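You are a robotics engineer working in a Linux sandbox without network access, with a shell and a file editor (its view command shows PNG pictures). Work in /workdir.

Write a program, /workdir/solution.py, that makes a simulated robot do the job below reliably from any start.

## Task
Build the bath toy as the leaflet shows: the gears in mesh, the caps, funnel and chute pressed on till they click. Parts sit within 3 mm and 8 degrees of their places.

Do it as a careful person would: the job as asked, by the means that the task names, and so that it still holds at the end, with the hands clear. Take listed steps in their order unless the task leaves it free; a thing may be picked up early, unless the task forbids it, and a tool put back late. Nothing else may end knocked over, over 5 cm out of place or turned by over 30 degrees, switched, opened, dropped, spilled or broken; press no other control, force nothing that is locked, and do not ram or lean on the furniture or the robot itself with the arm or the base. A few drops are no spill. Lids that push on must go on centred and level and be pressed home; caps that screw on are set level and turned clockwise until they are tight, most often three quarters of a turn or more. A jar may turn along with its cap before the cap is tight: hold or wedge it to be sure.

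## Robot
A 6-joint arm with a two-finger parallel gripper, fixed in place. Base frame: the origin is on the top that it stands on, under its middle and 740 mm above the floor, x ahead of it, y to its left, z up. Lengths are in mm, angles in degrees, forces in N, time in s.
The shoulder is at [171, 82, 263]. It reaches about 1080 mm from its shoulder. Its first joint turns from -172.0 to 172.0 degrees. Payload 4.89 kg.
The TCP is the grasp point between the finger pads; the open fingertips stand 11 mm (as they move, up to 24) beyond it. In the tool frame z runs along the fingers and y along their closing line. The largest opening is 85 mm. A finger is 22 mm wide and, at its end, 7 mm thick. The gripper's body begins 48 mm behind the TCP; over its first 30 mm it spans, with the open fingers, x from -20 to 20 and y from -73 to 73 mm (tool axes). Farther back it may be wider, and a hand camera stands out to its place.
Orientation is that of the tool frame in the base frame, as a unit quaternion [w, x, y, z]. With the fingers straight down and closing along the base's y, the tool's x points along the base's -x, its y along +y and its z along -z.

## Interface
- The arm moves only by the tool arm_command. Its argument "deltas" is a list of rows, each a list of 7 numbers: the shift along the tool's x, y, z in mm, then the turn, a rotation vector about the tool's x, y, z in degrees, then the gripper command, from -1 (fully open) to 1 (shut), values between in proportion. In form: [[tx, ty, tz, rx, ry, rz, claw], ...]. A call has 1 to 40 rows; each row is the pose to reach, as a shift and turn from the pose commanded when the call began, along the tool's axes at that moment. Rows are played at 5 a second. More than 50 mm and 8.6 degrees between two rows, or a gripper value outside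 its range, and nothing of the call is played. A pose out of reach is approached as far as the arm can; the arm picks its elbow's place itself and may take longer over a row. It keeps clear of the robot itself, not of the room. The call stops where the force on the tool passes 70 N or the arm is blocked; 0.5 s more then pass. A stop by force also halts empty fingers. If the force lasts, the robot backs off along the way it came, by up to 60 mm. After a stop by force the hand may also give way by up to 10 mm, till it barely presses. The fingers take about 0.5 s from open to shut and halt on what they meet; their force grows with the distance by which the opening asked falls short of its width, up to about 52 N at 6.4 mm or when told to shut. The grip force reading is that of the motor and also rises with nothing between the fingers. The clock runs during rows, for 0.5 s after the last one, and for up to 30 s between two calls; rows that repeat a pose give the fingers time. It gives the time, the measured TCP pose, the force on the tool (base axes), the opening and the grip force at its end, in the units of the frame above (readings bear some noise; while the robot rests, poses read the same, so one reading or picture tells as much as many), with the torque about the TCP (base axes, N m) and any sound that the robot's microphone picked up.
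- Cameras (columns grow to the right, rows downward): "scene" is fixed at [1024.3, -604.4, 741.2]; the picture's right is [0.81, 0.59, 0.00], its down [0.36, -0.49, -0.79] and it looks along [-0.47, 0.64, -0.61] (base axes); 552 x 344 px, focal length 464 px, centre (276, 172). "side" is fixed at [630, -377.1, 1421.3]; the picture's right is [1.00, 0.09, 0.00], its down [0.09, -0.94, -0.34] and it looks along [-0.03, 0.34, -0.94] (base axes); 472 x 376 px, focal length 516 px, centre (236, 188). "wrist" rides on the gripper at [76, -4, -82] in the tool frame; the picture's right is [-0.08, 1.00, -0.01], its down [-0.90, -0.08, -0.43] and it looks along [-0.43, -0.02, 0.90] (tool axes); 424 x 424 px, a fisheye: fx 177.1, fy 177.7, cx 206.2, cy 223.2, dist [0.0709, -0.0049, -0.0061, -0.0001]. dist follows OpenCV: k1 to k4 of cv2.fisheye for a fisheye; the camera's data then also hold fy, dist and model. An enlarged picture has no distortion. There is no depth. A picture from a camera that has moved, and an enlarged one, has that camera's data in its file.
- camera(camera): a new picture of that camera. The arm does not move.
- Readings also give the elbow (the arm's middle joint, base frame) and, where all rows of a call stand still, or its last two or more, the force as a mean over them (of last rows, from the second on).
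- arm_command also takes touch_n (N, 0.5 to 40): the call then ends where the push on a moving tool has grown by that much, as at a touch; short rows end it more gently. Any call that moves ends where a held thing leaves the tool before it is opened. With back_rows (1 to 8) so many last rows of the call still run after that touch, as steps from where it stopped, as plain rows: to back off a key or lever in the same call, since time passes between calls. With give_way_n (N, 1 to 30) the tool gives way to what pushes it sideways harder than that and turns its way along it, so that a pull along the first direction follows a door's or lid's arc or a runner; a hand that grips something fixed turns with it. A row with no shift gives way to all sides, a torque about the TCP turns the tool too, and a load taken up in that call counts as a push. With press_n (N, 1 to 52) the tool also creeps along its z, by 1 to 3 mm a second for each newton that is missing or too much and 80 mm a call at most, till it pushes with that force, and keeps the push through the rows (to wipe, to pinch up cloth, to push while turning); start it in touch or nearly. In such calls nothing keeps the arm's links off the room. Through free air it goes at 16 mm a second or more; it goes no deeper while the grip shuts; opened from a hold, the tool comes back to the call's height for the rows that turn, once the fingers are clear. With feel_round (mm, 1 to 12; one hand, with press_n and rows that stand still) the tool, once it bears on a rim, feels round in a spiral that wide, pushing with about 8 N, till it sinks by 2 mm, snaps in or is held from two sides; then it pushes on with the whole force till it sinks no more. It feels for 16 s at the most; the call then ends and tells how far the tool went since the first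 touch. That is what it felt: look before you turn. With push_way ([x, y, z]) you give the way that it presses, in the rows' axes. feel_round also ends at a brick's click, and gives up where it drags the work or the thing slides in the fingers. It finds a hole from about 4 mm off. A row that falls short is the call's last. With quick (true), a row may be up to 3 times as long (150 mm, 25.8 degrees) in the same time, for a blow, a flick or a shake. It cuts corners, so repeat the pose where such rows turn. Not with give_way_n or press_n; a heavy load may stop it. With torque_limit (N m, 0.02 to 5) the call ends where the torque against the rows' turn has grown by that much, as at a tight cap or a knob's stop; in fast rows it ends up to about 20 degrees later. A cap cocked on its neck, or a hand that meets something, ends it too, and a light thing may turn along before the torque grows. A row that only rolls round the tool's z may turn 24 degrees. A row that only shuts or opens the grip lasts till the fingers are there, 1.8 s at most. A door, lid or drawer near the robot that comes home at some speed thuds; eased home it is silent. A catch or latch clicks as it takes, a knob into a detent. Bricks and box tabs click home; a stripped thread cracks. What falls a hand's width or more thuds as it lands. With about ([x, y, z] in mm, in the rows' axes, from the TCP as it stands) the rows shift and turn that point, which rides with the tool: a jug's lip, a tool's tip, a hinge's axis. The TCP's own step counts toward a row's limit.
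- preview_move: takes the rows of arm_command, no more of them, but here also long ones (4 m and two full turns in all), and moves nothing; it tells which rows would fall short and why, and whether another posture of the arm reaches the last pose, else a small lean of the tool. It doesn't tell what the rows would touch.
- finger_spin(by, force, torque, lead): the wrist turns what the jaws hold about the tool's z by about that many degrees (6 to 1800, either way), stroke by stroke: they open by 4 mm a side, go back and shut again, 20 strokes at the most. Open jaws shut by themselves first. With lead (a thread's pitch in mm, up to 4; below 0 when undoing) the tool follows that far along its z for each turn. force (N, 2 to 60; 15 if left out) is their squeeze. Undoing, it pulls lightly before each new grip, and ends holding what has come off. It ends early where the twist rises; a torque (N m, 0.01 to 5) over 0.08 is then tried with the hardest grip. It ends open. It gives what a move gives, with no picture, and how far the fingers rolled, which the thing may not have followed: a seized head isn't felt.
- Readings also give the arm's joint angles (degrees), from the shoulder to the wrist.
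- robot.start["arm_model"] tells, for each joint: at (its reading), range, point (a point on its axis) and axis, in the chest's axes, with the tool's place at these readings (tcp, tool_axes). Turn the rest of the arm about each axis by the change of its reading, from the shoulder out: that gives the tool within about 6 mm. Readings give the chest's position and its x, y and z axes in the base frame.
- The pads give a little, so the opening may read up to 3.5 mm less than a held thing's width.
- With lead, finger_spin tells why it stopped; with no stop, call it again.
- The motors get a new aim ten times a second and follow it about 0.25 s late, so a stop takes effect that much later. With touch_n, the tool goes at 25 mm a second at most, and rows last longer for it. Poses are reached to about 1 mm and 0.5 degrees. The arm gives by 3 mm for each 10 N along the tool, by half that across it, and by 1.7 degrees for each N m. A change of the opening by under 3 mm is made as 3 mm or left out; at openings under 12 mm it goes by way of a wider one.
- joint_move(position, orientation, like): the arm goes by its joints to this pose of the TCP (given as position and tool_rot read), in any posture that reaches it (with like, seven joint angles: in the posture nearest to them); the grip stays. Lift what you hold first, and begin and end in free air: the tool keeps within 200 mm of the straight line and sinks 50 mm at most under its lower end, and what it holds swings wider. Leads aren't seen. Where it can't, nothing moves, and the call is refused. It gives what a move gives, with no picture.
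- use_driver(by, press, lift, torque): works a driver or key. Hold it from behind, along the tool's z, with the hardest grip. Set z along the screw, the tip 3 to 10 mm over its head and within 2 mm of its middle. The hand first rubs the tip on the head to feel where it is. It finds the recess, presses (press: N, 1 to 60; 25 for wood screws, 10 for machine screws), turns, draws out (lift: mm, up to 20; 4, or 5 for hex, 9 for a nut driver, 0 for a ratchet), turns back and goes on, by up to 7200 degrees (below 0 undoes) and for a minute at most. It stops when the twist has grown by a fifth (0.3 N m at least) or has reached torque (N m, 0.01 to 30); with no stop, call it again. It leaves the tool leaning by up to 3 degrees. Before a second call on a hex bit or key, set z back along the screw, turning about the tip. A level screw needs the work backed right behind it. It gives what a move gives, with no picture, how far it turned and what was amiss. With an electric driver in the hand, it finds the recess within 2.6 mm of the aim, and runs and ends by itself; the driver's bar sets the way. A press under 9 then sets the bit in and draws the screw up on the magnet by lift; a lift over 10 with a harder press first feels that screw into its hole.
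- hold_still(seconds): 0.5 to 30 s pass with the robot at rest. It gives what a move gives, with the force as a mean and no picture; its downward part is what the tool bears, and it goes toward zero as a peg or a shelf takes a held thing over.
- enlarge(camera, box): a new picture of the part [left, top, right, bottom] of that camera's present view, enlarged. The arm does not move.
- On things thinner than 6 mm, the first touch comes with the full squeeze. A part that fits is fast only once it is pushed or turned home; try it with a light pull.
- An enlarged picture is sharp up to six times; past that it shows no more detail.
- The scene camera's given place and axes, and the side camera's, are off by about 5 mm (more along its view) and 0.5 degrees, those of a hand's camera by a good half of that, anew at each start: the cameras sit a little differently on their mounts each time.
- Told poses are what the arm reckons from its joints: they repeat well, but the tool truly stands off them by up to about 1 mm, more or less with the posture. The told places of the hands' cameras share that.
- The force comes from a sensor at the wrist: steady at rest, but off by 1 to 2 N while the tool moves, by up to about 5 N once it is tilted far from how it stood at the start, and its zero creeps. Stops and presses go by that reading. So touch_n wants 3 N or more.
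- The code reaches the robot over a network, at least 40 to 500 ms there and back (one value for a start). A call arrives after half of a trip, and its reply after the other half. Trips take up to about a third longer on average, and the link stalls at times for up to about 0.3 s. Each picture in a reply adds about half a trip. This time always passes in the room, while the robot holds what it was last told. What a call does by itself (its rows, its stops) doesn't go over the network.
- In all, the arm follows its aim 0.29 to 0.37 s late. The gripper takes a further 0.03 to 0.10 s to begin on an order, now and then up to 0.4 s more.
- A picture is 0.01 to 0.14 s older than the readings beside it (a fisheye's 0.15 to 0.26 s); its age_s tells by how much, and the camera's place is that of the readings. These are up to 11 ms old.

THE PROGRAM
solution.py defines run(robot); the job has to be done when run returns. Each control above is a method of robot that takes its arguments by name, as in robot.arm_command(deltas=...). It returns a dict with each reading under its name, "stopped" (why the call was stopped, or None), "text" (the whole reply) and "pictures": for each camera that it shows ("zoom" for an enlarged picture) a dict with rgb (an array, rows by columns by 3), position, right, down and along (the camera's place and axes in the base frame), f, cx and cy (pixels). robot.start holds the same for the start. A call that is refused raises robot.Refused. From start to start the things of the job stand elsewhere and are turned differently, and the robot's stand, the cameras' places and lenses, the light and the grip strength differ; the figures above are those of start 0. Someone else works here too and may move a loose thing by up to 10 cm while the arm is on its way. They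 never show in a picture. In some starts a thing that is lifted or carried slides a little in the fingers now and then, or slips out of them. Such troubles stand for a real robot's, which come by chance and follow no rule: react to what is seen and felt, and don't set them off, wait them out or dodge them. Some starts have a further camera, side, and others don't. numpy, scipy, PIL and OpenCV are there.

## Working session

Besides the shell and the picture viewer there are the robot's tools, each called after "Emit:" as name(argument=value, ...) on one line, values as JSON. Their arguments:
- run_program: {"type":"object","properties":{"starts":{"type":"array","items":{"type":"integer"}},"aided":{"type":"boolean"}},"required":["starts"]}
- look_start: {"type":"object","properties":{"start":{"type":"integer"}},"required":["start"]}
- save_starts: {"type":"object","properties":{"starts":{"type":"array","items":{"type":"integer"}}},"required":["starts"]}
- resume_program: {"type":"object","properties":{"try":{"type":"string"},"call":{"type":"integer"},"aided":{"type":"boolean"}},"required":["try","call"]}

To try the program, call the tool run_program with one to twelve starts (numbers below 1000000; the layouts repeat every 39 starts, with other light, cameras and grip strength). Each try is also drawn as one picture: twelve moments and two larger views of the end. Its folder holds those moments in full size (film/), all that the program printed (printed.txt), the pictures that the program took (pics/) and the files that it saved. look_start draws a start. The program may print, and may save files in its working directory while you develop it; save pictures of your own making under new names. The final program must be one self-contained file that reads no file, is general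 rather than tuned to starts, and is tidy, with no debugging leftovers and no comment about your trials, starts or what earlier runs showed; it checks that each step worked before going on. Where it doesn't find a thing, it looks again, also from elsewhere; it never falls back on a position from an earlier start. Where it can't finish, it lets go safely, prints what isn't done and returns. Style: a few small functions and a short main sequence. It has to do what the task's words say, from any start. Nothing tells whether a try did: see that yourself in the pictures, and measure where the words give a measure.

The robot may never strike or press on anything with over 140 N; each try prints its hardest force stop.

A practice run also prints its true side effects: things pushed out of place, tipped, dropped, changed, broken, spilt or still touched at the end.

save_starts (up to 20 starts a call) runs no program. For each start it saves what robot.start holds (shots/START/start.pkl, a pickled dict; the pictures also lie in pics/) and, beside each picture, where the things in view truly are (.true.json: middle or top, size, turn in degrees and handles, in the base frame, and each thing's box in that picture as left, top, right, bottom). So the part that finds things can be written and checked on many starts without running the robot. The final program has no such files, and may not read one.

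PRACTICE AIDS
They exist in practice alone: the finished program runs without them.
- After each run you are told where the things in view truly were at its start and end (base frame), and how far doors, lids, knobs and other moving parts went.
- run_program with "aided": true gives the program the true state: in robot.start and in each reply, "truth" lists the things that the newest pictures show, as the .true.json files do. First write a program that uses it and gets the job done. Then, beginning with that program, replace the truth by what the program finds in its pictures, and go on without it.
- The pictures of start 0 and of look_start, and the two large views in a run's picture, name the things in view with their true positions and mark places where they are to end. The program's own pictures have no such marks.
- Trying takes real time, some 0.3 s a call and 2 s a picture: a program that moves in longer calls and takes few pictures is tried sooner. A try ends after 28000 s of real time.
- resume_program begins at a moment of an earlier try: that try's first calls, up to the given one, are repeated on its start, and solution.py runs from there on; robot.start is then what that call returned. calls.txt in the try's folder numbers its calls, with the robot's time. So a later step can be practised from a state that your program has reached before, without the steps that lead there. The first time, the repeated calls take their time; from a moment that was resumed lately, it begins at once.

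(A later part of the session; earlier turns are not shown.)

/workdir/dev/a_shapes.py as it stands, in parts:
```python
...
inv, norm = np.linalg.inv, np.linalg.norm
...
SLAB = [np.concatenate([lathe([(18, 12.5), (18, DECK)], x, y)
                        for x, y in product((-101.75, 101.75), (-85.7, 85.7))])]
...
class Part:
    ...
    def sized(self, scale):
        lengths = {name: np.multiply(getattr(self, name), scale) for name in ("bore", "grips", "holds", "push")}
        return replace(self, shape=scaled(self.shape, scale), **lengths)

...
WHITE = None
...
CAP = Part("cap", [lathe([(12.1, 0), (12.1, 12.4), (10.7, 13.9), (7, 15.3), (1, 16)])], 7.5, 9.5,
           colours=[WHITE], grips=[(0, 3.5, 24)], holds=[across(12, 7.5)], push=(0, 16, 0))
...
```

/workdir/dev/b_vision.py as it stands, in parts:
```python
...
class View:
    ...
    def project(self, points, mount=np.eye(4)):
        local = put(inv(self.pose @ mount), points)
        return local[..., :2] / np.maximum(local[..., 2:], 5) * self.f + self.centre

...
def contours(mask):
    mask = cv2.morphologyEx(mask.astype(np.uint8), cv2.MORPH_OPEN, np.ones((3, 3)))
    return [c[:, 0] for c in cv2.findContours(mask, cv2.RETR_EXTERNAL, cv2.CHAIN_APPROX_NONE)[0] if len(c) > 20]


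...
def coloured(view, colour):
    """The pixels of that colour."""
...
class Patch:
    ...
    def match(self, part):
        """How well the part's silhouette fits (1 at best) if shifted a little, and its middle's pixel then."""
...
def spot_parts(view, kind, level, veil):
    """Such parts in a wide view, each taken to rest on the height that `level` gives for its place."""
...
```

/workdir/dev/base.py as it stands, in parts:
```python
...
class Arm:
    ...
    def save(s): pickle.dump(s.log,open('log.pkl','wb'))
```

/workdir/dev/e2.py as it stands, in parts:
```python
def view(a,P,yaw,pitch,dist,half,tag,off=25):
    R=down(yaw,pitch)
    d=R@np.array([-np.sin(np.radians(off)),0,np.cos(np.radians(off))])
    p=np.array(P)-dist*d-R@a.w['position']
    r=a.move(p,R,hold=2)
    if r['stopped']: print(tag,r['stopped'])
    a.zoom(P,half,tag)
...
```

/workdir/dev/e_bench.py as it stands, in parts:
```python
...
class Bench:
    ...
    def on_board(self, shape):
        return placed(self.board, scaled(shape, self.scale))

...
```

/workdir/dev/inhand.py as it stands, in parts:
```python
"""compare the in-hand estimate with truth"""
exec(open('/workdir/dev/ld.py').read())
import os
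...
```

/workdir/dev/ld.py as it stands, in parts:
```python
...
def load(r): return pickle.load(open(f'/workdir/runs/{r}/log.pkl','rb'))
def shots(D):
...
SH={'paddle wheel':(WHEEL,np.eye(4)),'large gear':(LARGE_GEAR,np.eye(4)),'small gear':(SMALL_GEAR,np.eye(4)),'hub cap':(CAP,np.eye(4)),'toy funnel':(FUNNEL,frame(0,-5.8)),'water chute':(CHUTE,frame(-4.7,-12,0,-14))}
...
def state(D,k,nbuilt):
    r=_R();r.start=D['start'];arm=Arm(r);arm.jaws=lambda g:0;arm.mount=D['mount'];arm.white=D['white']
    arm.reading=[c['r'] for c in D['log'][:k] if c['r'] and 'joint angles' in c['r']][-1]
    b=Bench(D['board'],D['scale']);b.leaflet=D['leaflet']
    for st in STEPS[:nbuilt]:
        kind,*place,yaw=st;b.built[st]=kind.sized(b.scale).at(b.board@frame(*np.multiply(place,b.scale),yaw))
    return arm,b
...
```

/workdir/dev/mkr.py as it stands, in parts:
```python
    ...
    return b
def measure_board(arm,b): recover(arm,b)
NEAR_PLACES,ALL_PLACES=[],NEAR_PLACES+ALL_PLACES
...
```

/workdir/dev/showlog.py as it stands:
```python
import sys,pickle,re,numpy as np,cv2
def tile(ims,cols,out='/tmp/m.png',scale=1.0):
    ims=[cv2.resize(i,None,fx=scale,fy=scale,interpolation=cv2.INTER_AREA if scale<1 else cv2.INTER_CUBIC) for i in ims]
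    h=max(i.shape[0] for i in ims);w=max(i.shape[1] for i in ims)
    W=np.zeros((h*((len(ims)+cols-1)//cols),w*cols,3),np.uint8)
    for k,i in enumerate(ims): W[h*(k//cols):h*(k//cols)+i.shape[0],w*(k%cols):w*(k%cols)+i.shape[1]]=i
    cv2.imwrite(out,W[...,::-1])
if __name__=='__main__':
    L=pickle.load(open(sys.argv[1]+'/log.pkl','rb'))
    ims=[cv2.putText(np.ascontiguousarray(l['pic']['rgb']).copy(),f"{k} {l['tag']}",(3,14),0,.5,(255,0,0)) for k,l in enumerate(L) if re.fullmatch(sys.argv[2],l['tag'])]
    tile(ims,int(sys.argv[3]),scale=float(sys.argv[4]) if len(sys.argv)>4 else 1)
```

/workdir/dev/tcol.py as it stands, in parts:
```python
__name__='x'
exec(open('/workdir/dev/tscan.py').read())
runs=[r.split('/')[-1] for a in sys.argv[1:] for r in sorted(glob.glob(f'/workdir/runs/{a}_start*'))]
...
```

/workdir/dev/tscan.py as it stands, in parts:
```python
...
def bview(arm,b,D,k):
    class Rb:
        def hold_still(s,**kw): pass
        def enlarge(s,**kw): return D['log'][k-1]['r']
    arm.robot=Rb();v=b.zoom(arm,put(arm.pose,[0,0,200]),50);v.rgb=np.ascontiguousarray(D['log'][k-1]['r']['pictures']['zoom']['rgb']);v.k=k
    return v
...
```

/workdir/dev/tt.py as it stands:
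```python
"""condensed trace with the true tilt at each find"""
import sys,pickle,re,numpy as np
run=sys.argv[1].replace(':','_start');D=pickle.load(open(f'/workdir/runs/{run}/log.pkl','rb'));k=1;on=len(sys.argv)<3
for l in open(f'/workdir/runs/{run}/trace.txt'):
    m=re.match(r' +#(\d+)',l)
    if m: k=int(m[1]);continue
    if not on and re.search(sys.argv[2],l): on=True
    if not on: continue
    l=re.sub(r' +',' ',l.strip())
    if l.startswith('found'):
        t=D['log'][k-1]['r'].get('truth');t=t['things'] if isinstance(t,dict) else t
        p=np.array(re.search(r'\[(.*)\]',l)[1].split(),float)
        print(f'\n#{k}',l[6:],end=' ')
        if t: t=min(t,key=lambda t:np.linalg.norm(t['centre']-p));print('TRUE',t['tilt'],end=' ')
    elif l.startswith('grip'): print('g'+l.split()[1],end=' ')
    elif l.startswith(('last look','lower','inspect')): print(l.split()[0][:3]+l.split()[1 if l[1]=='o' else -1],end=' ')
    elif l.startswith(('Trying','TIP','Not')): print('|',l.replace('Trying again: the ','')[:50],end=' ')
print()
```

Emit:
run_program(starts=[39,40,41,42,43,44,45,46,47,48,52,53], aided=true)

```text
start 39: the program ran to its end; ended at 637 s after 456 calls; force stops 0; side effects: none; picture: runs/032_start39/film.png
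truly, at the start (base frame, mm): paddle wheel middle [960.0, 80.0, 17.0], turned 166.0 degrees; large gear middle [724.0, 70.0, 17.0], turned 147.0 degrees; small gear middle [434.0, -98.0, 17.0], turned 122.0 degrees; hub cap middle [235.0, 299.0, 8.0], turned -19.0 degrees; hub cap middle [880.0, 45.0, 8.0], turned 155.0 degrees; hub cap middle [867.0, 170.0, 8.0], turned 54.0 degrees; toy funnel middle [339.0, 229.0, 15.0], turned -44.0 degrees; water chute middle [186.0, 48.0, 14.0], turned -107.0 degrees
truly, at the end (base frame, mm): paddle wheel middle [545.0, 135.0, 35.0], turned 168.0 degrees; large gear middle [590.0, 108.0, 35.0], turned 147.0 degrees; small gear middle [637.0, 141.0, 35.0], turned 138.0 degrees; hub cap middle [637.0, 141.0, 61.0], turned -58.0 degrees; hub cap middle [590.0, 108.0, 61.0], turned 166.0 degrees; hub cap middle [545.0, 135.0, 61.0], turned 54.0 degrees; toy funnel middle [538.0, 206.0, 33.0], turned -13.0 degrees; water chute middle [528.0, 69.0, 32.0], turned -13.0 degrees; leaflet middle [720.0, 440.0, 134.0], turned -9.0 degrees
The bath toy is built. cpu 23

start 40: the program ran to its end; ended at 1753 s after 1166 calls; force stops 0; side effects: none; picture: runs/032_start40/film.png
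truly, at the start (base frame, mm): paddle wheel middle [594.0, 38.0, 8.0], turned 106.0 degrees; large gear middle [978.0, -79.0, 8.0], turned -102.0 degrees; small gear middle [249.0, -382.0, 8.0], turned 114.0 degrees; hub cap middle [930.0, -150.0, -1.0], turned -179.0 degrees; hub cap middle [390.0, -119.0, -1.0], turned 163.0 degrees; hub cap middle [316.0, -260.0, -1.0], turned -77.0 degrees; toy funnel middle [873.0, -69.0, 6.0], turned -7.0 degrees; water chute middle [317.0, -150.0, 5.0], turned -53.0 degrees; leaflet middle [590.0, -351.0, 114.0], turned -170.0 degrees
truly, at the end (base frame, mm): paddle wheel middle [615.0, -135.0, 25.0], turned 100.0 degrees; large gear middle [564.0, -128.0, 25.0], turned -106.0 degrees; small gear middle [535.0, -174.0, 25.0], turned 137.0 degrees; hub cap middle [535.0, -173.0, 50.0], turned 171.0 degrees; hub cap middle [564.0, -127.0, 50.0], turned 165.0 degrees; hub cap middle [615.0, -134.0, 50.0], turned -150.0 degrees; toy funnel middle [647.0, -195.0, 23.0], turned -170.0 degrees; water chute middle [605.0, -70.0, 22.0], turned -170.0 degrees; leaflet middle [590.0, -351.0, 114.0], turned -170.0 degrees
Trying again: the fingers missed the paddle wheel
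Trying again: stopped in row 8: the held thing left the tool; the commanded pose is now the measured one
Trying again: the fingers did not get down beside the cap
Trying again: no cap is to be found
Trying again: the fingers did not get down beside the cap
Trying again: no cap is to be found
The bath toy is built. cpu 86

start 41: the program ran to its end; ended at 640 s after 460 calls; force stops 0; side effects: none; picture: runs/032_start41/film.png
truly, at the start (base frame, mm): paddle wheel middle [782.0, -450.0, 7.0], turned -93.0 degrees; large gear middle [720.0, -355.0, 7.0], turned -126.0 degrees; small gear middle [312.0, -345.0, 7.0], turned 170.0 degrees; hub cap middle [362.0, -561.0, -1.0], turned -55.0 degrees; hub cap middle [299.0, -451.0, -1.0], turned 131.0 degrees; hub cap middle [329.0, -170.0, -1.0], turned 78.0 degrees; toy funnel middle [571.0, -220.0, 5.0], turned 173.0 degrees; water chute middle [77.0, -341.0, 4.0], turned 173.0 degrees
truly, at the end (base frame, mm): paddle wheel middle [499.0, -418.0, 24.0], turned -108.0 degrees; large gear middle [457.0, -391.0, 24.0], turned -157.0 degrees; small gear middle [413.0, -421.0, 24.0], turned 159.0 degrees; hub cap middle [498.0, -418.0, 48.0], turned -38.0 degrees; hub cap middle [457.0, -391.0, 48.0], turned 148.0 degrees; hub cap middle [413.0, -420.0, 48.0], turned 64.0 degrees; toy funnel middle [502.0, -484.0, 22.0], turned 166.0 degrees; water chute middle [516.0, -357.0, 21.0], turned 165.0 degrees; leaflet middle [347.0, -709.0, 128.0], turned 170.0 degrees
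The bath toy is built. cpu 22

start 42: the program ran to its end; ended at 590 s after 410 calls; force stops 0; side effects: none; picture: runs/032_start42/film.png
truly, at the start (base frame, mm): paddle wheel middle [333.0, -205.0, 10.0], turned 42.0 degrees; large gear middle [726.0, -225.0, 10.0], turned -3.0 degrees; small gear middle [785.0, -344.0, 10.0], turned 68.0 degrees; hub cap middle [571.0, -24.0, 1.0], turned -135.0 degrees; hub cap middle [799.0, -177.0, 1.0], turned -115.0 degrees; hub cap middle [796.0, -285.0, 1.0], turned 13.0 degrees; toy funnel middle [585.0, -302.0, 8.0], turned -166.0 degrees; water chute middle [339.0, -105.0, 7.0], turned 176.0 degrees; leaflet middle [487.0, 177.0, 135.0], turned -1.0 degrees
truly, at the end (base frame, mm): paddle wheel middle [496.0, -139.0, 27.0], turned 41.0 degrees; large gear middle [543.0, -157.0, 27.0], turned -2.0 degrees; small gear middle [580.0, -120.0, 27.0], turned 90.0 degrees; hub cap middle [580.0, -120.0, 51.0], turned -146.0 degrees; hub cap middle [496.0, -140.0, 51.0], turned -118.0 degrees; hub cap middle [543.0, -157.0, 51.0], turned 11.0 degrees; toy funnel middle [479.0, -75.0, 25.0], turned -3.0 degrees; water chute middle [491.0, -203.0, 24.0], turned -3.0 degrees; leaflet middle [487.0, 177.0, 135.0], turned -1.0 degrees
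The bath toy is built. cpu 21

start 43: the program ran to its end; ended at 778 s after 552 calls; force stops 0; side effects: none; picture: runs/032_start43/film.png
truly, at the start (base frame, mm): paddle wheel middle [698.0, -196.0, 9.0], turned 140.0 degrees; large gear middle [743.0, -320.0, 9.0], turned -36.0 degrees; small gear middle [299.0, -390.0, 9.0], turned 177.0 degrees; hub cap middle [881.0, -224.0, 0.0], turned -109.0 degrees; hub cap middle [203.0, -352.0, 0.0], turned 25.0 degrees; hub cap middle [440.0, -149.0, 0.0], turned -155.0 degrees; toy funnel middle [499.0, -139.0, 7.0], turned -117.0 degrees; water chute middle [750.0, -432.0, 6.0], turned 73.0 degrees; leaflet middle [331.0, -560.0, 119.0], turned 172.0 degrees
truly, at the end (base frame, mm): paddle wheel middle [555.0, -324.0, 26.0], turned 122.0 degrees; large gear middle [512.0, -299.0, 26.0], turned -27.0 degrees; small gear middle [469.0, -331.0, 26.0], turned -162.0 degrees; hub cap middle [556.0, -324.0, 50.0], turned -8.0 degrees; hub cap middle [512.0, -299.0, 50.0], turned 54.0 degrees; hub cap middle [469.0, -331.0, 50.0], turned -169.0 degrees; toy funnel middle [563.0, -391.0, 24.0], turned 169.0 degrees; water chute middle [570.0, -262.0, 23.0], turned 169.0 degrees; leaflet middle [331.0, -560.0, 119.0], turned 172.0 degrees
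Trying again: stopped in row 9: the held thing left the tool; the commanded pose is now the measured one
The bath toy is built. cpu 32

start 44: the program ran to its end; ended at 816 s after 566 calls; force stops 0; side effects: none; picture: runs/032_start44/film.png
truly, at the start (base frame, mm): paddle wheel middle [819.0, 88.0, 9.0], turned 171.0 degrees; large gear middle [790.0, -244.0, 9.0], turned -58.0 degrees; small gear middle [431.0, -181.0, 9.0], turned -70.0 degrees; hub cap middle [586.0, -11.0, 0.0], turned -16.0 degrees; hub cap middle [499.0, -13.0, 0.0], turned 100.0 degrees; hub cap middle [327.0, -275.0, 0.0], turned 5.0 degrees; toy funnel middle [749.0, -10.0, 7.0], turned 84.0 degrees; water chute middle [536.0, -312.0, 6.0], turned 71.0 degrees
truly, at the end (base frame, mm): paddle wheel middle [628.0, -154.0, 27.0], turned 127.0 degrees; large gear middle [577.0, -146.0, 27.0], turned -58.0 degrees; small gear middle [546.0, -194.0, 27.0], turned -81.0 degrees; hub cap middle [546.0, -194.0, 53.0], turned -32.0 degrees; hub cap middle [577.0, -146.0, 53.0], turned 91.0 degrees; hub cap middle [628.0, -155.0, 53.0], turned -54.0 degrees; toy funnel middle [660.0, -218.0, 25.0], turned -171.0 degrees; water chute middle [620.0, -88.0, 24.0], turned -170.0 degrees; leaflet middle [704.0, -463.0, 120.0], turned -168.0 degrees
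Trying again: stopped in row 10: the held thing left the tool; the commanded pose is now the measured one
Trying again: the chute does not go over its post
The bath toy is built. cpu 28

start 45: the program ran to its end; ended at 861 s after 588 calls; force stops 0; side effects: none; picture: runs/032_start45/film.png
truly, at the start (base frame, mm): paddle wheel middle [840.0, -163.0, 13.0], turned -104.0 degrees; large gear middle [868.0, -505.0, 13.0], turned 124.0 degrees; small gear middle [551.0, -83.0, 13.0], turned -124.0 degrees; hub cap middle [660.0, -335.0, 4.0], turned -62.0 degrees; hub cap middle [580.0, -153.0, 4.0], turned 73.0 degrees; hub cap middle [132.0, -340.0, 4.0], turned -177.0 degrees; toy funnel middle [401.0, -76.0, 11.0], turned 48.0 degrees; water chute middle [291.0, -248.0, 10.0], turned 168.0 degrees
truly, at the end (base frame, mm): paddle wheel middle [520.0, -323.0, 30.0], turned -147.0 degrees; large gear middle [477.0, -297.0, 30.0], turned 146.0 degrees; small gear middle [432.0, -330.0, 30.0], turned -162.0 degrees; hub cap middle [520.0, -323.0, 55.0], turned -64.0 degrees; hub cap middle [433.0, -329.0, 55.0], turned 52.0 degrees; hub cap middle [477.0, -298.0, 55.0], turned -137.0 degrees; toy funnel middle [527.0, -391.0, 28.0], turned 168.0 degrees; water chute middle [536.0, -260.0, 27.0], turned 168.0 degrees; leaflet middle [422.0, -564.0, 129.0], turned 156.0 degrees
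Trying again: the small gear has moved
Trying again: stopped in row 6: the held thing left the tool; the commanded pose is now the measured one
Trying again: stopped in row 4: the held thing left the tool; the commanded pose is now the measured one
The bath toy is built. cpu 26

start 46: the program ran to its end; ended at 793 s after 479 calls; force stops 0; side effects: none; picture: runs/032_start46/film.png
truly, at the start (base frame, mm): paddle wheel middle [284.0, -472.0, 14.0], turned -174.0 degrees; large gear middle [674.0, -333.0, 14.0], turned 45.0 degrees; small gear middle [422.0, -164.0, 14.0], turned 37.0 degrees; hub cap middle [519.0, -235.0, 5.0], turned -161.0 degrees; hub cap middle [243.0, -282.0, 5.0], turned -75.0 degrees; hub cap middle [234.0, -401.0, 5.0], turned -168.0 degrees; toy funnel middle [589.0, -462.0, 12.0], turned -44.0 degrees; water chute middle [755.0, -404.0, 11.0], turned 44.0 degrees
truly, at the end (base frame, mm): paddle wheel middle [484.0, -373.0, 31.0], turned -148.0 degrees; large gear middle [441.0, -346.0, 31.0], turned 32.0 degrees; small gear middle [395.0, -376.0, 31.0], turned 16.0 degrees; hub cap middle [484.0, -372.0, 57.0], turned -178.0 degrees; hub cap middle [441.0, -345.0, 57.0], turned -62.0 degrees; hub cap middle [395.0, -376.0, 57.0], turned -138.0 degrees; toy funnel middle [489.0, -442.0, 29.0], turned 166.0 degrees; water chute middle [503.0, -309.0, 28.0], turned 166.0 degrees; leaflet middle [366.0, -682.0, 123.0], turned 169.0 degrees
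Trying again: the cap has moved
The bath toy is built. cpu 19

start 47: the program ran to its end; ended at 695 s after 457 calls; force stops 0; side effects: none; picture: runs/032_start47/film.png
truly, at the start (base frame, mm): paddle wheel middle [308.0, -153.0, 15.0], turned 38.0 degrees; large gear middle [642.0, -155.0, 15.0], turned 146.0 degrees; small gear middle [777.0, -404.0, 15.0], turned 174.0 degrees; hub cap middle [501.0, -163.0, 5.0], turned -108.0 degrees; hub cap middle [279.0, -291.0, 5.0], turned -125.0 degrees; hub cap middle [210.0, -95.0, 5.0], turned -153.0 degrees; toy funnel middle [201.0, -424.0, 13.0], turned -145.0 degrees; water chute middle [776.0, -561.0, 11.0], turned -13.0 degrees; leaflet middle [426.0, -663.0, 134.0], turned 165.0 degrees
truly, at the end (base frame, mm): paddle wheel middle [489.0, -322.0, 34.0], turned 33.0 degrees; large gear middle [440.0, -293.0, 34.0], turned 118.0 degrees; small gear middle [390.0, -331.0, 34.0], turned 159.0 degrees; hub cap middle [489.0, -322.0, 62.0], turned -120.0 degrees; hub cap middle [390.0, -330.0, 62.0], turned -116.0 degrees; hub cap middle [439.0, -294.0, 62.0], turned -157.0 degrees; toy funnel middle [497.0, -399.0, 32.0], turned 168.0 degrees; water chute middle [506.0, -252.0, 31.0], turned 168.0 degrees; leaflet middle [426.0, -663.0, 134.0], turned 165.0 degrees
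The bath toy is built. cpu 19

start 48: the program ran to its end; ended at 601 s after 465 calls; force stops 0; side effects: none; picture: runs/032_start48/film.png
truly, at the start (base frame, mm): paddle wheel middle [746.0, -517.0, 14.0], turned -43.0 degrees; large gear middle [583.0, -533.0, 14.0], turned 143.0 degrees; small gear middle [711.0, -366.0, 14.0], turned 107.0 degrees; hub cap middle [577.0, -385.0, 5.0], turned -20.0 degrees; hub cap middle [183.0, -318.0, 5.0], turned 177.0 degrees; hub cap middle [236.0, -198.0, 5.0], turned -81.0 degrees; toy funnel middle [364.0, -511.0, 12.0], turned 4.0 degrees; water chute middle [399.0, -159.0, 11.0], turned 62.0 degrees
truly, at the end (base frame, mm): paddle wheel middle [467.0, -372.0, 33.0], turned -75.0 degrees; large gear middle [419.0, -346.0, 33.0], turned 149.0 degrees; small gear middle [372.0, -382.0, 33.0], turned 80.0 degrees; hub cap middle [419.0, -345.0, 60.0], turned -24.0 degrees; hub cap middle [372.0, -382.0, 60.0], turned -169.0 degrees; hub cap middle [468.0, -371.0, 60.0], turned -80.0 degrees; toy funnel middle [478.0, -446.0, 31.0], turned 170.0 degrees; water chute middle [482.0, -302.0, 30.0], turned 170.0 degrees; leaflet middle [467.0, -710.0, 131.0], turned 169.0 degrees
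The bath toy is built. cpu 18

start 52: the program ran to its end; ended at 636 s after 465 calls; force stops 0; side effects: none; picture: runs/032_start52/film.png
truly, at the start (base frame, mm): paddle wheel middle [912.0, 62.0, 13.0], turned 110.0 degrees; large gear middle [527.0, 71.0, 13.0], turned 115.0 degrees; small gear middle [324.0, -188.0, 13.0], turned 82.0 degrees; hub cap middle [770.0, 42.0, 4.0], turned -127.0 degrees; hub cap middle [728.0, -165.0, 4.0], turned 81.0 degrees; hub cap middle [367.0, -53.0, 4.0], turned 159.0 degrees; toy funnel middle [790.0, -96.0, 11.0], turned -81.0 degrees; water chute middle [975.0, -60.0, 10.0], turned -154.0 degrees; leaflet middle [589.0, -403.0, 136.0], turned -162.0 degrees
truly, at the end (base frame, mm): paddle wheel middle [634.0, -59.0, 32.0], turned 98.0 degrees; large gear middle [580.0, -57.0, 32.0], turned 106.0 degrees; small gear middle [553.0, -109.0, 32.0], turned 104.0 degrees; hub cap middle [634.0, -59.0, 58.0], turned -136.0 degrees; hub cap middle [580.0, -56.0, 58.0], turned 88.0 degrees; hub cap middle [553.0, -108.0, 58.0], turned 156.0 degrees; toy funnel middle [673.0, -121.0, 30.0], turned -165.0 degrees; water chute middle [618.0, 8.0, 29.0], turned -166.0 degrees; leaflet middle [589.0, -403.0, 136.0], turned -162.0 degrees
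Trying again: stopped in row 16: the held thing left the tool; the commanded pose is now the measured one
The bath toy is built. cpu 24

start 53: the program ran to its end; ended at 698 s after 462 calls; force stops 0; side effects: none; picture: runs/032_start53/film.png
truly, at the start (base frame, mm): paddle wheel middle [407.0, -117.0, 12.0], turned 179.0 degrees; large gear middle [927.0, -27.0, 12.0], turned -149.0 degrees; small gear middle [716.0, 74.0, 12.0], turned 116.0 degrees; hub cap middle [823.0, -83.0, 3.0], turned 103.0 degrees; hub cap middle [560.0, -279.0, 3.0], turned -96.0 degrees; hub cap middle [321.0, -288.0, 3.0], turned 32.0 degrees; toy funnel middle [374.0, 67.0, 10.0], turned -108.0 degrees; water chute middle [676.0, -255.0, 9.0], turned 3.0 degrees
truly, at the end (base frame, mm): paddle wheel middle [636.0, -116.0, 31.0], turned -168.0 degrees; large gear middle [582.0, -109.0, 31.0], turned -168.0 degrees; small gear middle [550.0, -160.0, 31.0], turned 105.0 degrees; hub cap middle [636.0, -116.0, 58.0], turned 98.0 degrees; hub cap middle [550.0, -160.0, 58.0], turned -75.0 degrees; hub cap middle [581.0, -109.0, 58.0], turned 63.0 degrees; toy funnel middle [672.0, -181.0, 29.0], turned -169.0 degrees; water chute middle [625.0, -46.0, 28.0], turned -169.0 degrees; leaflet middle [526.0, -464.0, 128.0], turned -163.0 degrees
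Trying again: the chute has moved
The bath toy is built. cpu 21
```

```bash
cd /workdir && python3 dev/tt.py 032:40 | cut -c1-170 | head -40; cat > /tmp/t1.py <<'E'
exec(open('/workdir/dev/ld.py').read())
import os
ims={}
for run in sorted(os.listdir('runs'))[::-1]:
    n=int(run.split('start')[1])%39
    if run<'010' or n in ims or not os.path.exists(f'runs/{run}/log.pkl'): continue
    D=load(run)
    if 'leaflet' not in D or 'stack' not in D['log'][0]: continue
    v=next((v for v in shots(D) if 'measure_board' in v.stack),None)
    if v is None or 'recover' in v.stack: continue
    src=v.project(D['leaflet'][0][:4]).astype(np.float32);W,H=200,140
    im=cv2.warpPerspective(v.rgb,cv2.getPerspectiveTransform(src,np.float32([[0,H],[0,0],[W,H],[W,0]])),(W,H))
    ims[n]=cv2.putText(im,str(n),(120,14),0,.5,(255,0,0))
L=[ims[k] for k in sorted(ims)];L+=[0*L[0]]*(-len(L)%7)
from PIL import Image
Image.fromarray(np.vstack([np.hstack(L[i:i+7]) for i in range(0,len(L),7)])).save('/tmp/m.png');print(sorted(set(range(39))-set(ims)))
E
python3 /tmp/t1.py
```

```text
#81 large gear [978.1 -79.1 6.4] tilt 0 score 0.91 TRUE 0 g12 las0.82 low1.4 
#112 large gear [ 772.8 -142.7 6. ] tilt 0 score 0.9 TRUE 0 g0 las0.85 low0.7 ins0.91 
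#152 small gear [ 249.4 -382. 5.4] tilt 0 score 0.82 TRUE 0 g0 las0.91 low40.3 low40.2 low40.6 low0.9 ins0.72 
#200 paddle wheel [593.5 37.8 6.2] tilt 0 score 0.95 TRUE 0 g0 las0.97 | fingers missed the paddle wheel ins0.08 ins0.08 
#241 paddle wheel [681.7 58.2 5.8] tilt 0 score 0.97 TRUE 0 g0 las0.95 low0.9 ins0.88 
#281 cap [ 389.9 -119. -3.2] tilt 0 score 0.97 TRUE 0 g0 las0.95 low6.4 ins1.0 
#322 cap [ 315.6 -260.1 -2.8] tilt 0 score 0.98 TRUE 0 g0 las0.98 | Trying again: stopped in row 8: the held thing lef ins0.49 ins0.31 
#367 cap [ 291.4 -218.2 -3.6] tilt 180 score 0.94 TRUE 180 g125 las0.89 | fingers did not get down beside the cap ins0.45 ins0.3 
#406 cap [ 291.3 -218. -3. ] tilt 180 score 0.95 TRUE 180 g125 las0.88 low2.9 
#442 cap [ 929.6 -150.3 -3. ] tilt 0 score 0.96 TRUE 0 g0 las1.0 low7.3 low1.5 ins1.0 
#491 cap [693.8 76.6 -0.9] tilt 0 score 0.0 TRUE 0 | Trying again: no cap is to be found ins0.52 ins0.52 
#725 cap [ 297.1 -269.3 0.5] tilt 84 score 0.82 TRUE 84 g36 las0.75 | fingers did not get down beside the cap ins0.53 ins0.47 | Trying again: no cap is to be found ins0.5
#986 cap [ 297.2 -269.2 1.9] tilt 85 score 0.73 TRUE 84 g36 las0.77 low2.6 
#1019 cap [ 308.2 -265.8 -2.7] tilt 0 score 0.98 TRUE 0 g0 las0.94 low1.8 ins1.0 
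#1072 chute [ 313.9 -149.5 2.8] tilt 0 score 0.9 TRUE 0 g0 las0.96 low1.9 ins0.97 
#1130 funnel [873.1 -69.3 3.4] tilt 0 score 0.91 TRUE 0 g0 las0.94 low9.1 low0.7 ins0.93 
[27]
```

View /tmp/m.png

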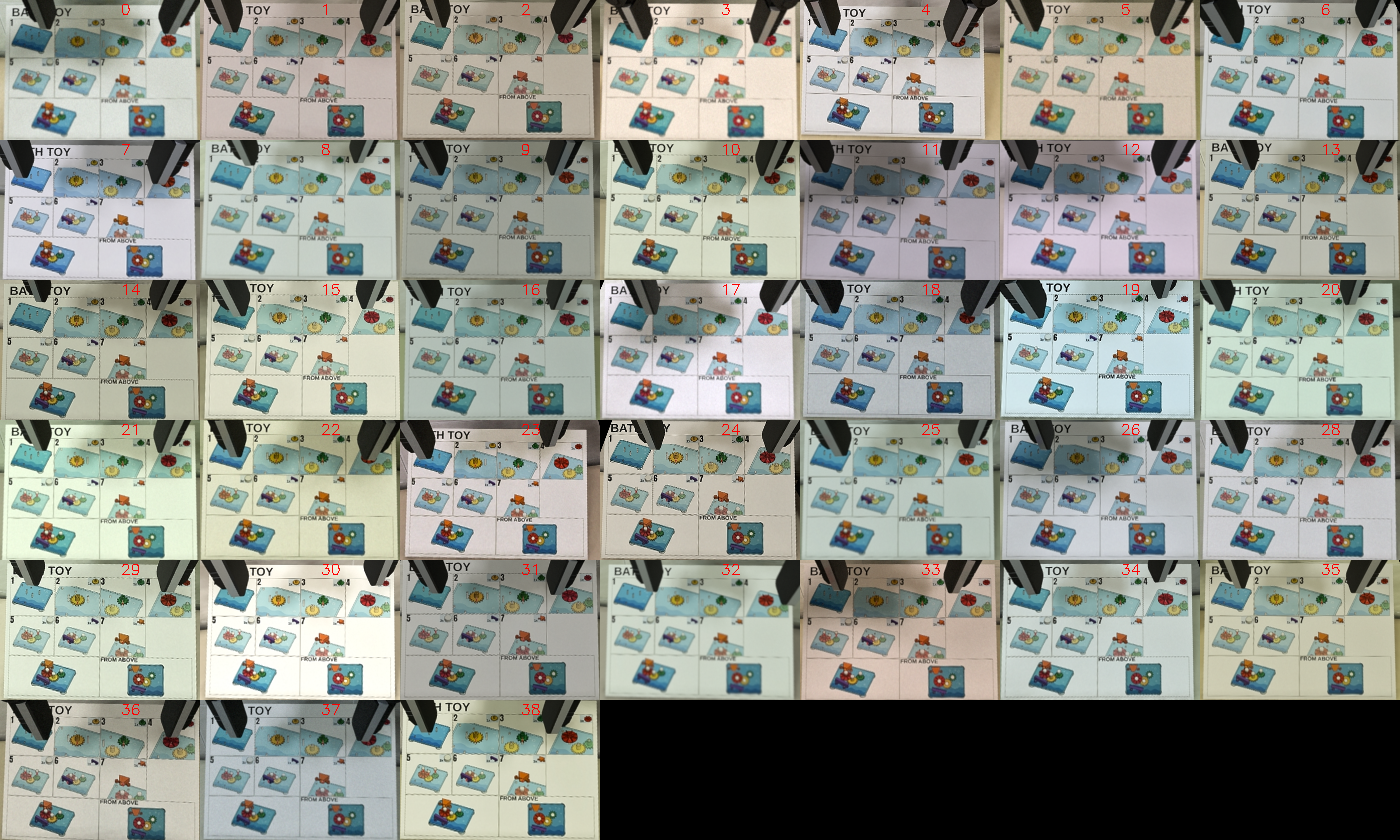

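```bash
cd /workdir && grep -E "^(board|white|leaflet)" runs/032_start40/trace.txt | cut -c1-200; grep -B3 "did not get down" runs/032_start40/trace.txt | cut -c1-150; cat > /tmp/t1.py <<'E'
exec(open('/workdir/dev/ld.py').read())
D=load('032_start40');ims=[]
for v in shots(D):
    if v.k>470 and 'scan' in v.stack:
        u=v.project([297,-269,3])
        if (u>30).all() and (u<np.array(v.hue.shape[::-1])-30).all() and len(ims)<8:
            m=coloured(v,WHITE);x,y=u.astype(int);print(v.k,v.saturation[y,x],np.median(v.saturation))
            im=v.rgb.copy();cv2.drawContours(im,[c[:,None] for c in contours(m)],-1,(255,0,0));cv2.circle(im,(int(x),int(y)),35,(0,255,0));ims.append(cv2.putText(im,str(v.k),(3,14),0,.5,(255,0,0)))
tile(ims,4,scale=0.75)
E
python3 /tmp/t1.py
```

```text
leaflet 0.6374186376519387 [11.90171946 24.41813392  5.41293136]
board [ 569.09 -137.88  -11.25] 0.9636 [ 0.08 -0.61  0.22] [0.13 0.13 0.12] [0.91 1.   0.95 0.99 1.   0.96 0.99 0.76]
white [1.0431094  0.98751837 0.971222  ]
  last look [-0.1  2.9  0. ] 0.89
    #374 t547.3 play<line<settle n2  p[292.6, -273.4, 41.4] f[-2.0, 1.3, 0.7] g36.0  
    #375 t550.6 play<line<take n11 {'touch_n': 6} p[291.5, -233.4, 13.6] f[-2.8, 1.5, 1.8] g36.0 stopped in row 11: the force on the tool changed by a
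Trying again: the fingers did not get down beside the cap
--
  last look [0.8 1.8 0. ] 0.75
    #732 t1093.0 play<line<settle n2  p[269.3, -313.8, 43.2] f[-0.1, -0.8, 1.5] g36.0  
    #733 t1095.8 play<line<take n9 {'touch_n': 6} p[284.9, -288.4, 17.0] f[-1.4, -0.5, 2.2] g36.0 stopped in row 9: the force on the tool changed by a
Trying again: the fingers did not get down beside the cap
525 0.015921816 0.25516713
564 0.01877397 0.21666297
572 0.015342606 0.22631319
610 0.016813464 0.2680142
667 0.017506858 0.25168264
709 0.019266816 0.21755587
717 0.01976392 0.22890046
740 0.018131161 0.23408833
```

View /tmp/m.png

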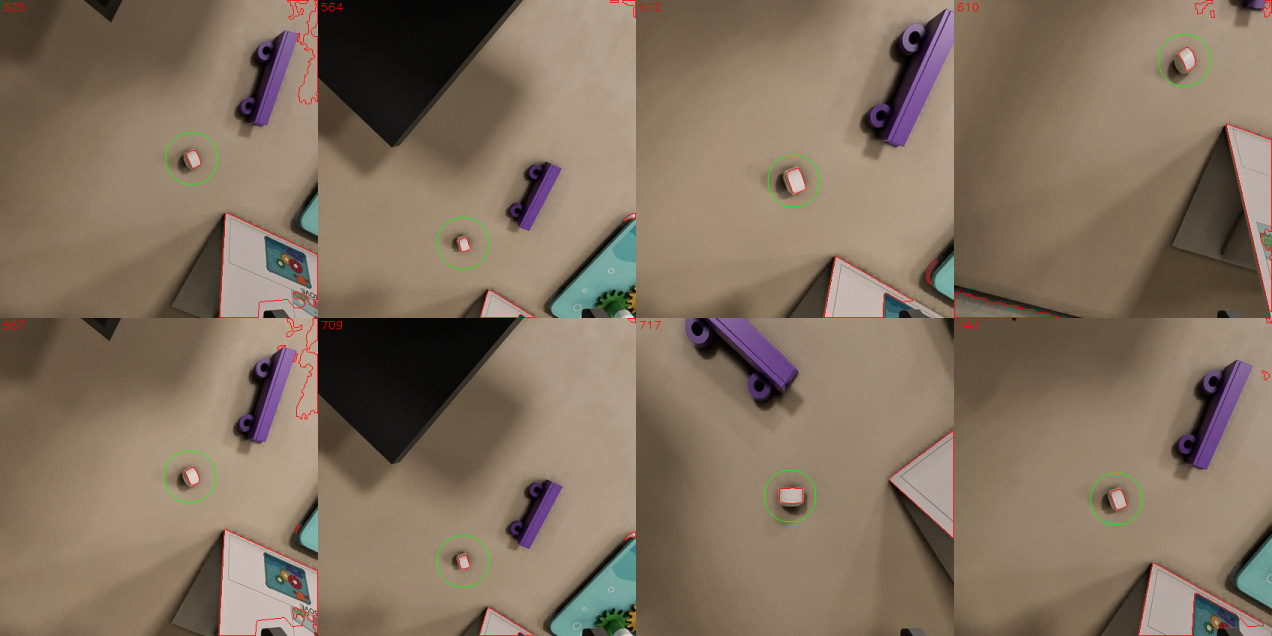

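```bash
cd /workdir && cat dev/tscan.py | head -40; cat > /tmp/t1.py <<'E'
exec(open('/workdir/dev/ld.py').read())
import os,re
o=[];ins={}
for run in sorted(os.listdir('runs')):
    if run[:3] not in('019','027','028','032'): continue
    D=load(run)
    if 'board' not in D: continue
    t=D['start']['truth'];t=t['things'] if isinstance(t,dict) else t
    z=np.mean([x['foot_top_z'][0] for x in t if x['name'] in SH])
    tr=open(f'runs/{run}/trace.txt').read()
    lows=[float(x) for x in re.findall(r'lower (-?[\d.]+) .*\n(?:    .*\n)*  inspect',tr)][:3]
    o.append(f"{run[9:]}:{D['board'][2,3]-z:.1f}/{np.median(lows):.1f}")
    for l in tr.splitlines():
        if l.startswith('STEP'): kind=l[5:]
        m=re.match(r'  inspect \[(.*)\] (.*)',l)
        if m:
            d=norm(np.array(m[1].split(),float))
            if d<6: ins.setdefault(kind,[]).append((float(m[2]),round(float(d),1)))
print(' '.join(o))
for k,v in ins.items(): print(k,len(v),sorted(v)[:9],'maxd',sorted(x[1] for x in v if x[0]>.6)[-3:])
E
python3 /tmp/t1.py
```

```text
"""replays scans: misses and false finds"""
exec(open('/workdir/dev/ld.py').read())
import builtins,multiprocessing as mp
NM={'paddle wheel':'paddle wheel','large gear':'large gear','small gear':'small gear','hub cap':'cap','toy funnel':'funnel','water chute':'chute'}
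def built_at(D,run):
    import re
    n=-1;out={};prev=None;k=0;fail=False
    for l in open(f'/workdir/runs/{run}/trace.txt'):
        m=re.match(r' +#(\d+)',l)
        if m: out[int(m[1])]=max(n,0)
        if l.startswith('Trying'): fail=True
        if l.startswith('STEP'):
            n+=not fail;fail=False
    return out
def bview(arm,b,D,k):
    class Rb:
        def hold_still(s,**kw): pass
        def enlarge(s,**kw): return D['log'][k-1]['r']
    arm.robot=Rb();v=b.zoom(arm,put(arm.pose,[0,0,200]),50);v.rgb=np.ascontiguousarray(D['log'][k-1]['r']['pictures']['zoom']['rgb']);v.k=k
    return v
def one(run):
    global print
    print=lambda *a,**k:0
    D=load(run);NB=built_at(D,run);n=0;miss=[];false=[];cnt=0
    for k,c in enumerate(D['log'],1):
        if c['name']!='enlarge' or 'scan' not in c['stack']: continue
        cnt+=1
        if cnt>40: break
        arm,b=state(D,k,NB[k]);v=bview(arm,b,D,k);b.notice(v)
        T=[t for t in things(D,k) if t['name'] in NM]
        for t in T:
            if t['foot_top_z'][0]>b.height(8): continue
            p=true_part(t,b.scale)
            if sample(v.free,v.project(p.corners)[None]).mean()>=0.9:
                n+=1
                if not any(q.name==p.name and norm((q.middle-p.middle)[:2])<15 for q in b.loose): miss.append((k,p.name))
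        for q in b.loose:
            if not any(NM[t['name']]==q.name and norm(q.middle[:2]-t['centre'][:2])<30 for t in T+[t for t in things(D,1) if t['name'] in NM]): false.append((k,q.name,round(float(q.score),2),*put(inv(b.board),q.middle)[:2].round().astype(int).tolist()))
    return f'{run} n={n} miss {miss[:8]} {len(miss)} false {false[:6]} {len(false)}'
if __name__=='__main__':
1:-0.3/0.9 10:-1.4/1.0 11:0.8/1.1 12:-0.2/0.7 13:0.7/0.4 14:1.6/0.7 2:0.3/0.0 4:-0.6/1.0 5:1.2/0.6 6:0.7/0.8 7:0.8/1.2 9:0.4/0.5 19:1.0/0.8 24:-1.6/1.1 25:-1.0/0.8 26:-0.7/0.4 28:-2.3/0.8 29:-0.1/1.6 31:0.7/0.8 10:-0.1/0.7 11:0.1/0.8 12:-1.3/0.5 15:-0.4/-0.3 2:1.2/0.8 22:1.1/1.1 23:-0.3/0.9 32:0.0/0.5 33:-1.5/1.0 36:-0.4/0.2 37:-1.3/1.0 38:-1.0/0.8 39:-0.6/0.5 40:-3.2/0.9 41:1.0/0.3 42:-1.7/0.7 43:-0.8/0.7 44:0.3/0.7 45:0.1/0.8 46:-0.4/0.8 47:0.9/0.9 48:0.2/0.5 52:0.3/0.5 53:0.3/1.2
large gear 44 [(0.03, 2.1), (0.79, 0.5), (0.84, 0.7), (0.86, 0.7), (0.86, 1.1), (0.87, 0.7), (0.88, 1.0), (0.89, 0.8), (0.89, 0.8)] maxd [1.9, 1.9, 2.1]
small gear 50 [(0.06, 1.0), (0.08, 2.2), (0.09, 1.8), (0.11, 1.8), (0.25, 0.2), (0.59, 1.3), (0.63, 1.8), (0.65, 0.5), (0.65, 1.2)] maxd [2.8, 5.5, 5.7]
paddle wheel 48 [(0.05, 3.5), (0.08, 5.0), (0.11, 5.2), (0.11, 5.8), (0.14, 2.7), (0.83, 0.5), (0.85, 0.5), (0.85, 1.0), (0.88, 0.4)] maxd [1.4, 1.6, 2.4]
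cap 132 [(0.21, 0.5), (0.28, 3.2), (0.28, 4.9), (0.3, 2.6), (0.31, 1.9), (0.82, 1.4), (0.87, 1.2), (0.89, 1.3), (0.93, 0.8)] maxd [3.2, 3.4, 3.6]
chute 42 [(0.15, 4.6), (0.19, 2.6), (0.2, 5.8), (0.79, 1.0), (0.79, 1.1), (0.8, 1.1), (0.81, 1.2), (0.81, 1.2), (0.85, 0.4)] maxd [2.2, 2.4, 2.4]
funnel 40 [(0.11, 1.9), (0.86, 0.6), (0.87, 0.5), (0.87, 0.9), (0.88, 0.4), (0.89, 0.1), (0.89, 0.4), (0.89, 0.5), (0.89, 0.6)] maxd [1.2, 1.3, 1.4]
```

```bash
cd /workdir && cat > /tmp/t1.py <<'E'
__name__='x'
exec(open('/workdir/dev/tscan.py').read())
D=load('032_start40')
for k in (525,564,572,610,667,709,717,740):
    arm,b=state(D,k,5);v=bview(arm,b,D,k);u=v.project([297,-269,3]);o=[]
    for f in (0.58,0.7,0.8):
        table = np.median(np.append(v.saturation[v.free & (abs(v.saturation - 0.21) < 0.15)], 0.2))
        coloured=lambda view,c:cv2.morphologyEx(np.uint8((view.saturation < f * table) & (view.value > 0.22)& view.unknown), cv2.MORPH_CLOSE, np.ones((3, 3)))
        ps=list(spot_parts(v,replace(CAP,fallen=[(85,0)]).sized(b.scale),b.level,b.on_board(SLAB)))
        o.append(([round(float(p.score),2) for p in ps if norm(v.project(p.middle)-u)<20],sum(p.score>.2 for p in ps if norm(v.project(p.middle)-u)>20)))
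    print(k,o)
E
python3 /tmp/t1.py
```

```text
525 [([0.39, 0.5], np.int64(0)), ([0.52, 0.61], np.int64(0)), ([0.62, 0.67], np.int64(0))]
564 [([0.11, 0.35], np.int64(0)), ([0.27, 0.47], np.int64(0)), ([0.43, 0.6], np.int64(0))]
572 [([0.35, 0.43], 0), ([0.48, 0.51], np.int64(0)), ([0.55, 0.57], 0)]
610 [([0.29, 0.36], np.int64(0)), ([], 0), ([], np.int64(0))]
667 [([0.37, 0.49], np.int64(0)), ([0.54, 0.62], np.int64(0)), ([0.63, 0.69], np.int64(2))]
709 [([0.11, 0.37], np.int64(0)), ([0.3, 0.51], np.int64(0)), ([0.43, 0.59], np.int64(0))]
717 [([0.42, 0.51], 0), ([0.51, 0.6], 0), ([0.56, 0.66], np.int64(0))]
740 [([0.3, 0.41], 0), ([0.45, 0.52], 0), ([0.55, 0.58], 0)]
```

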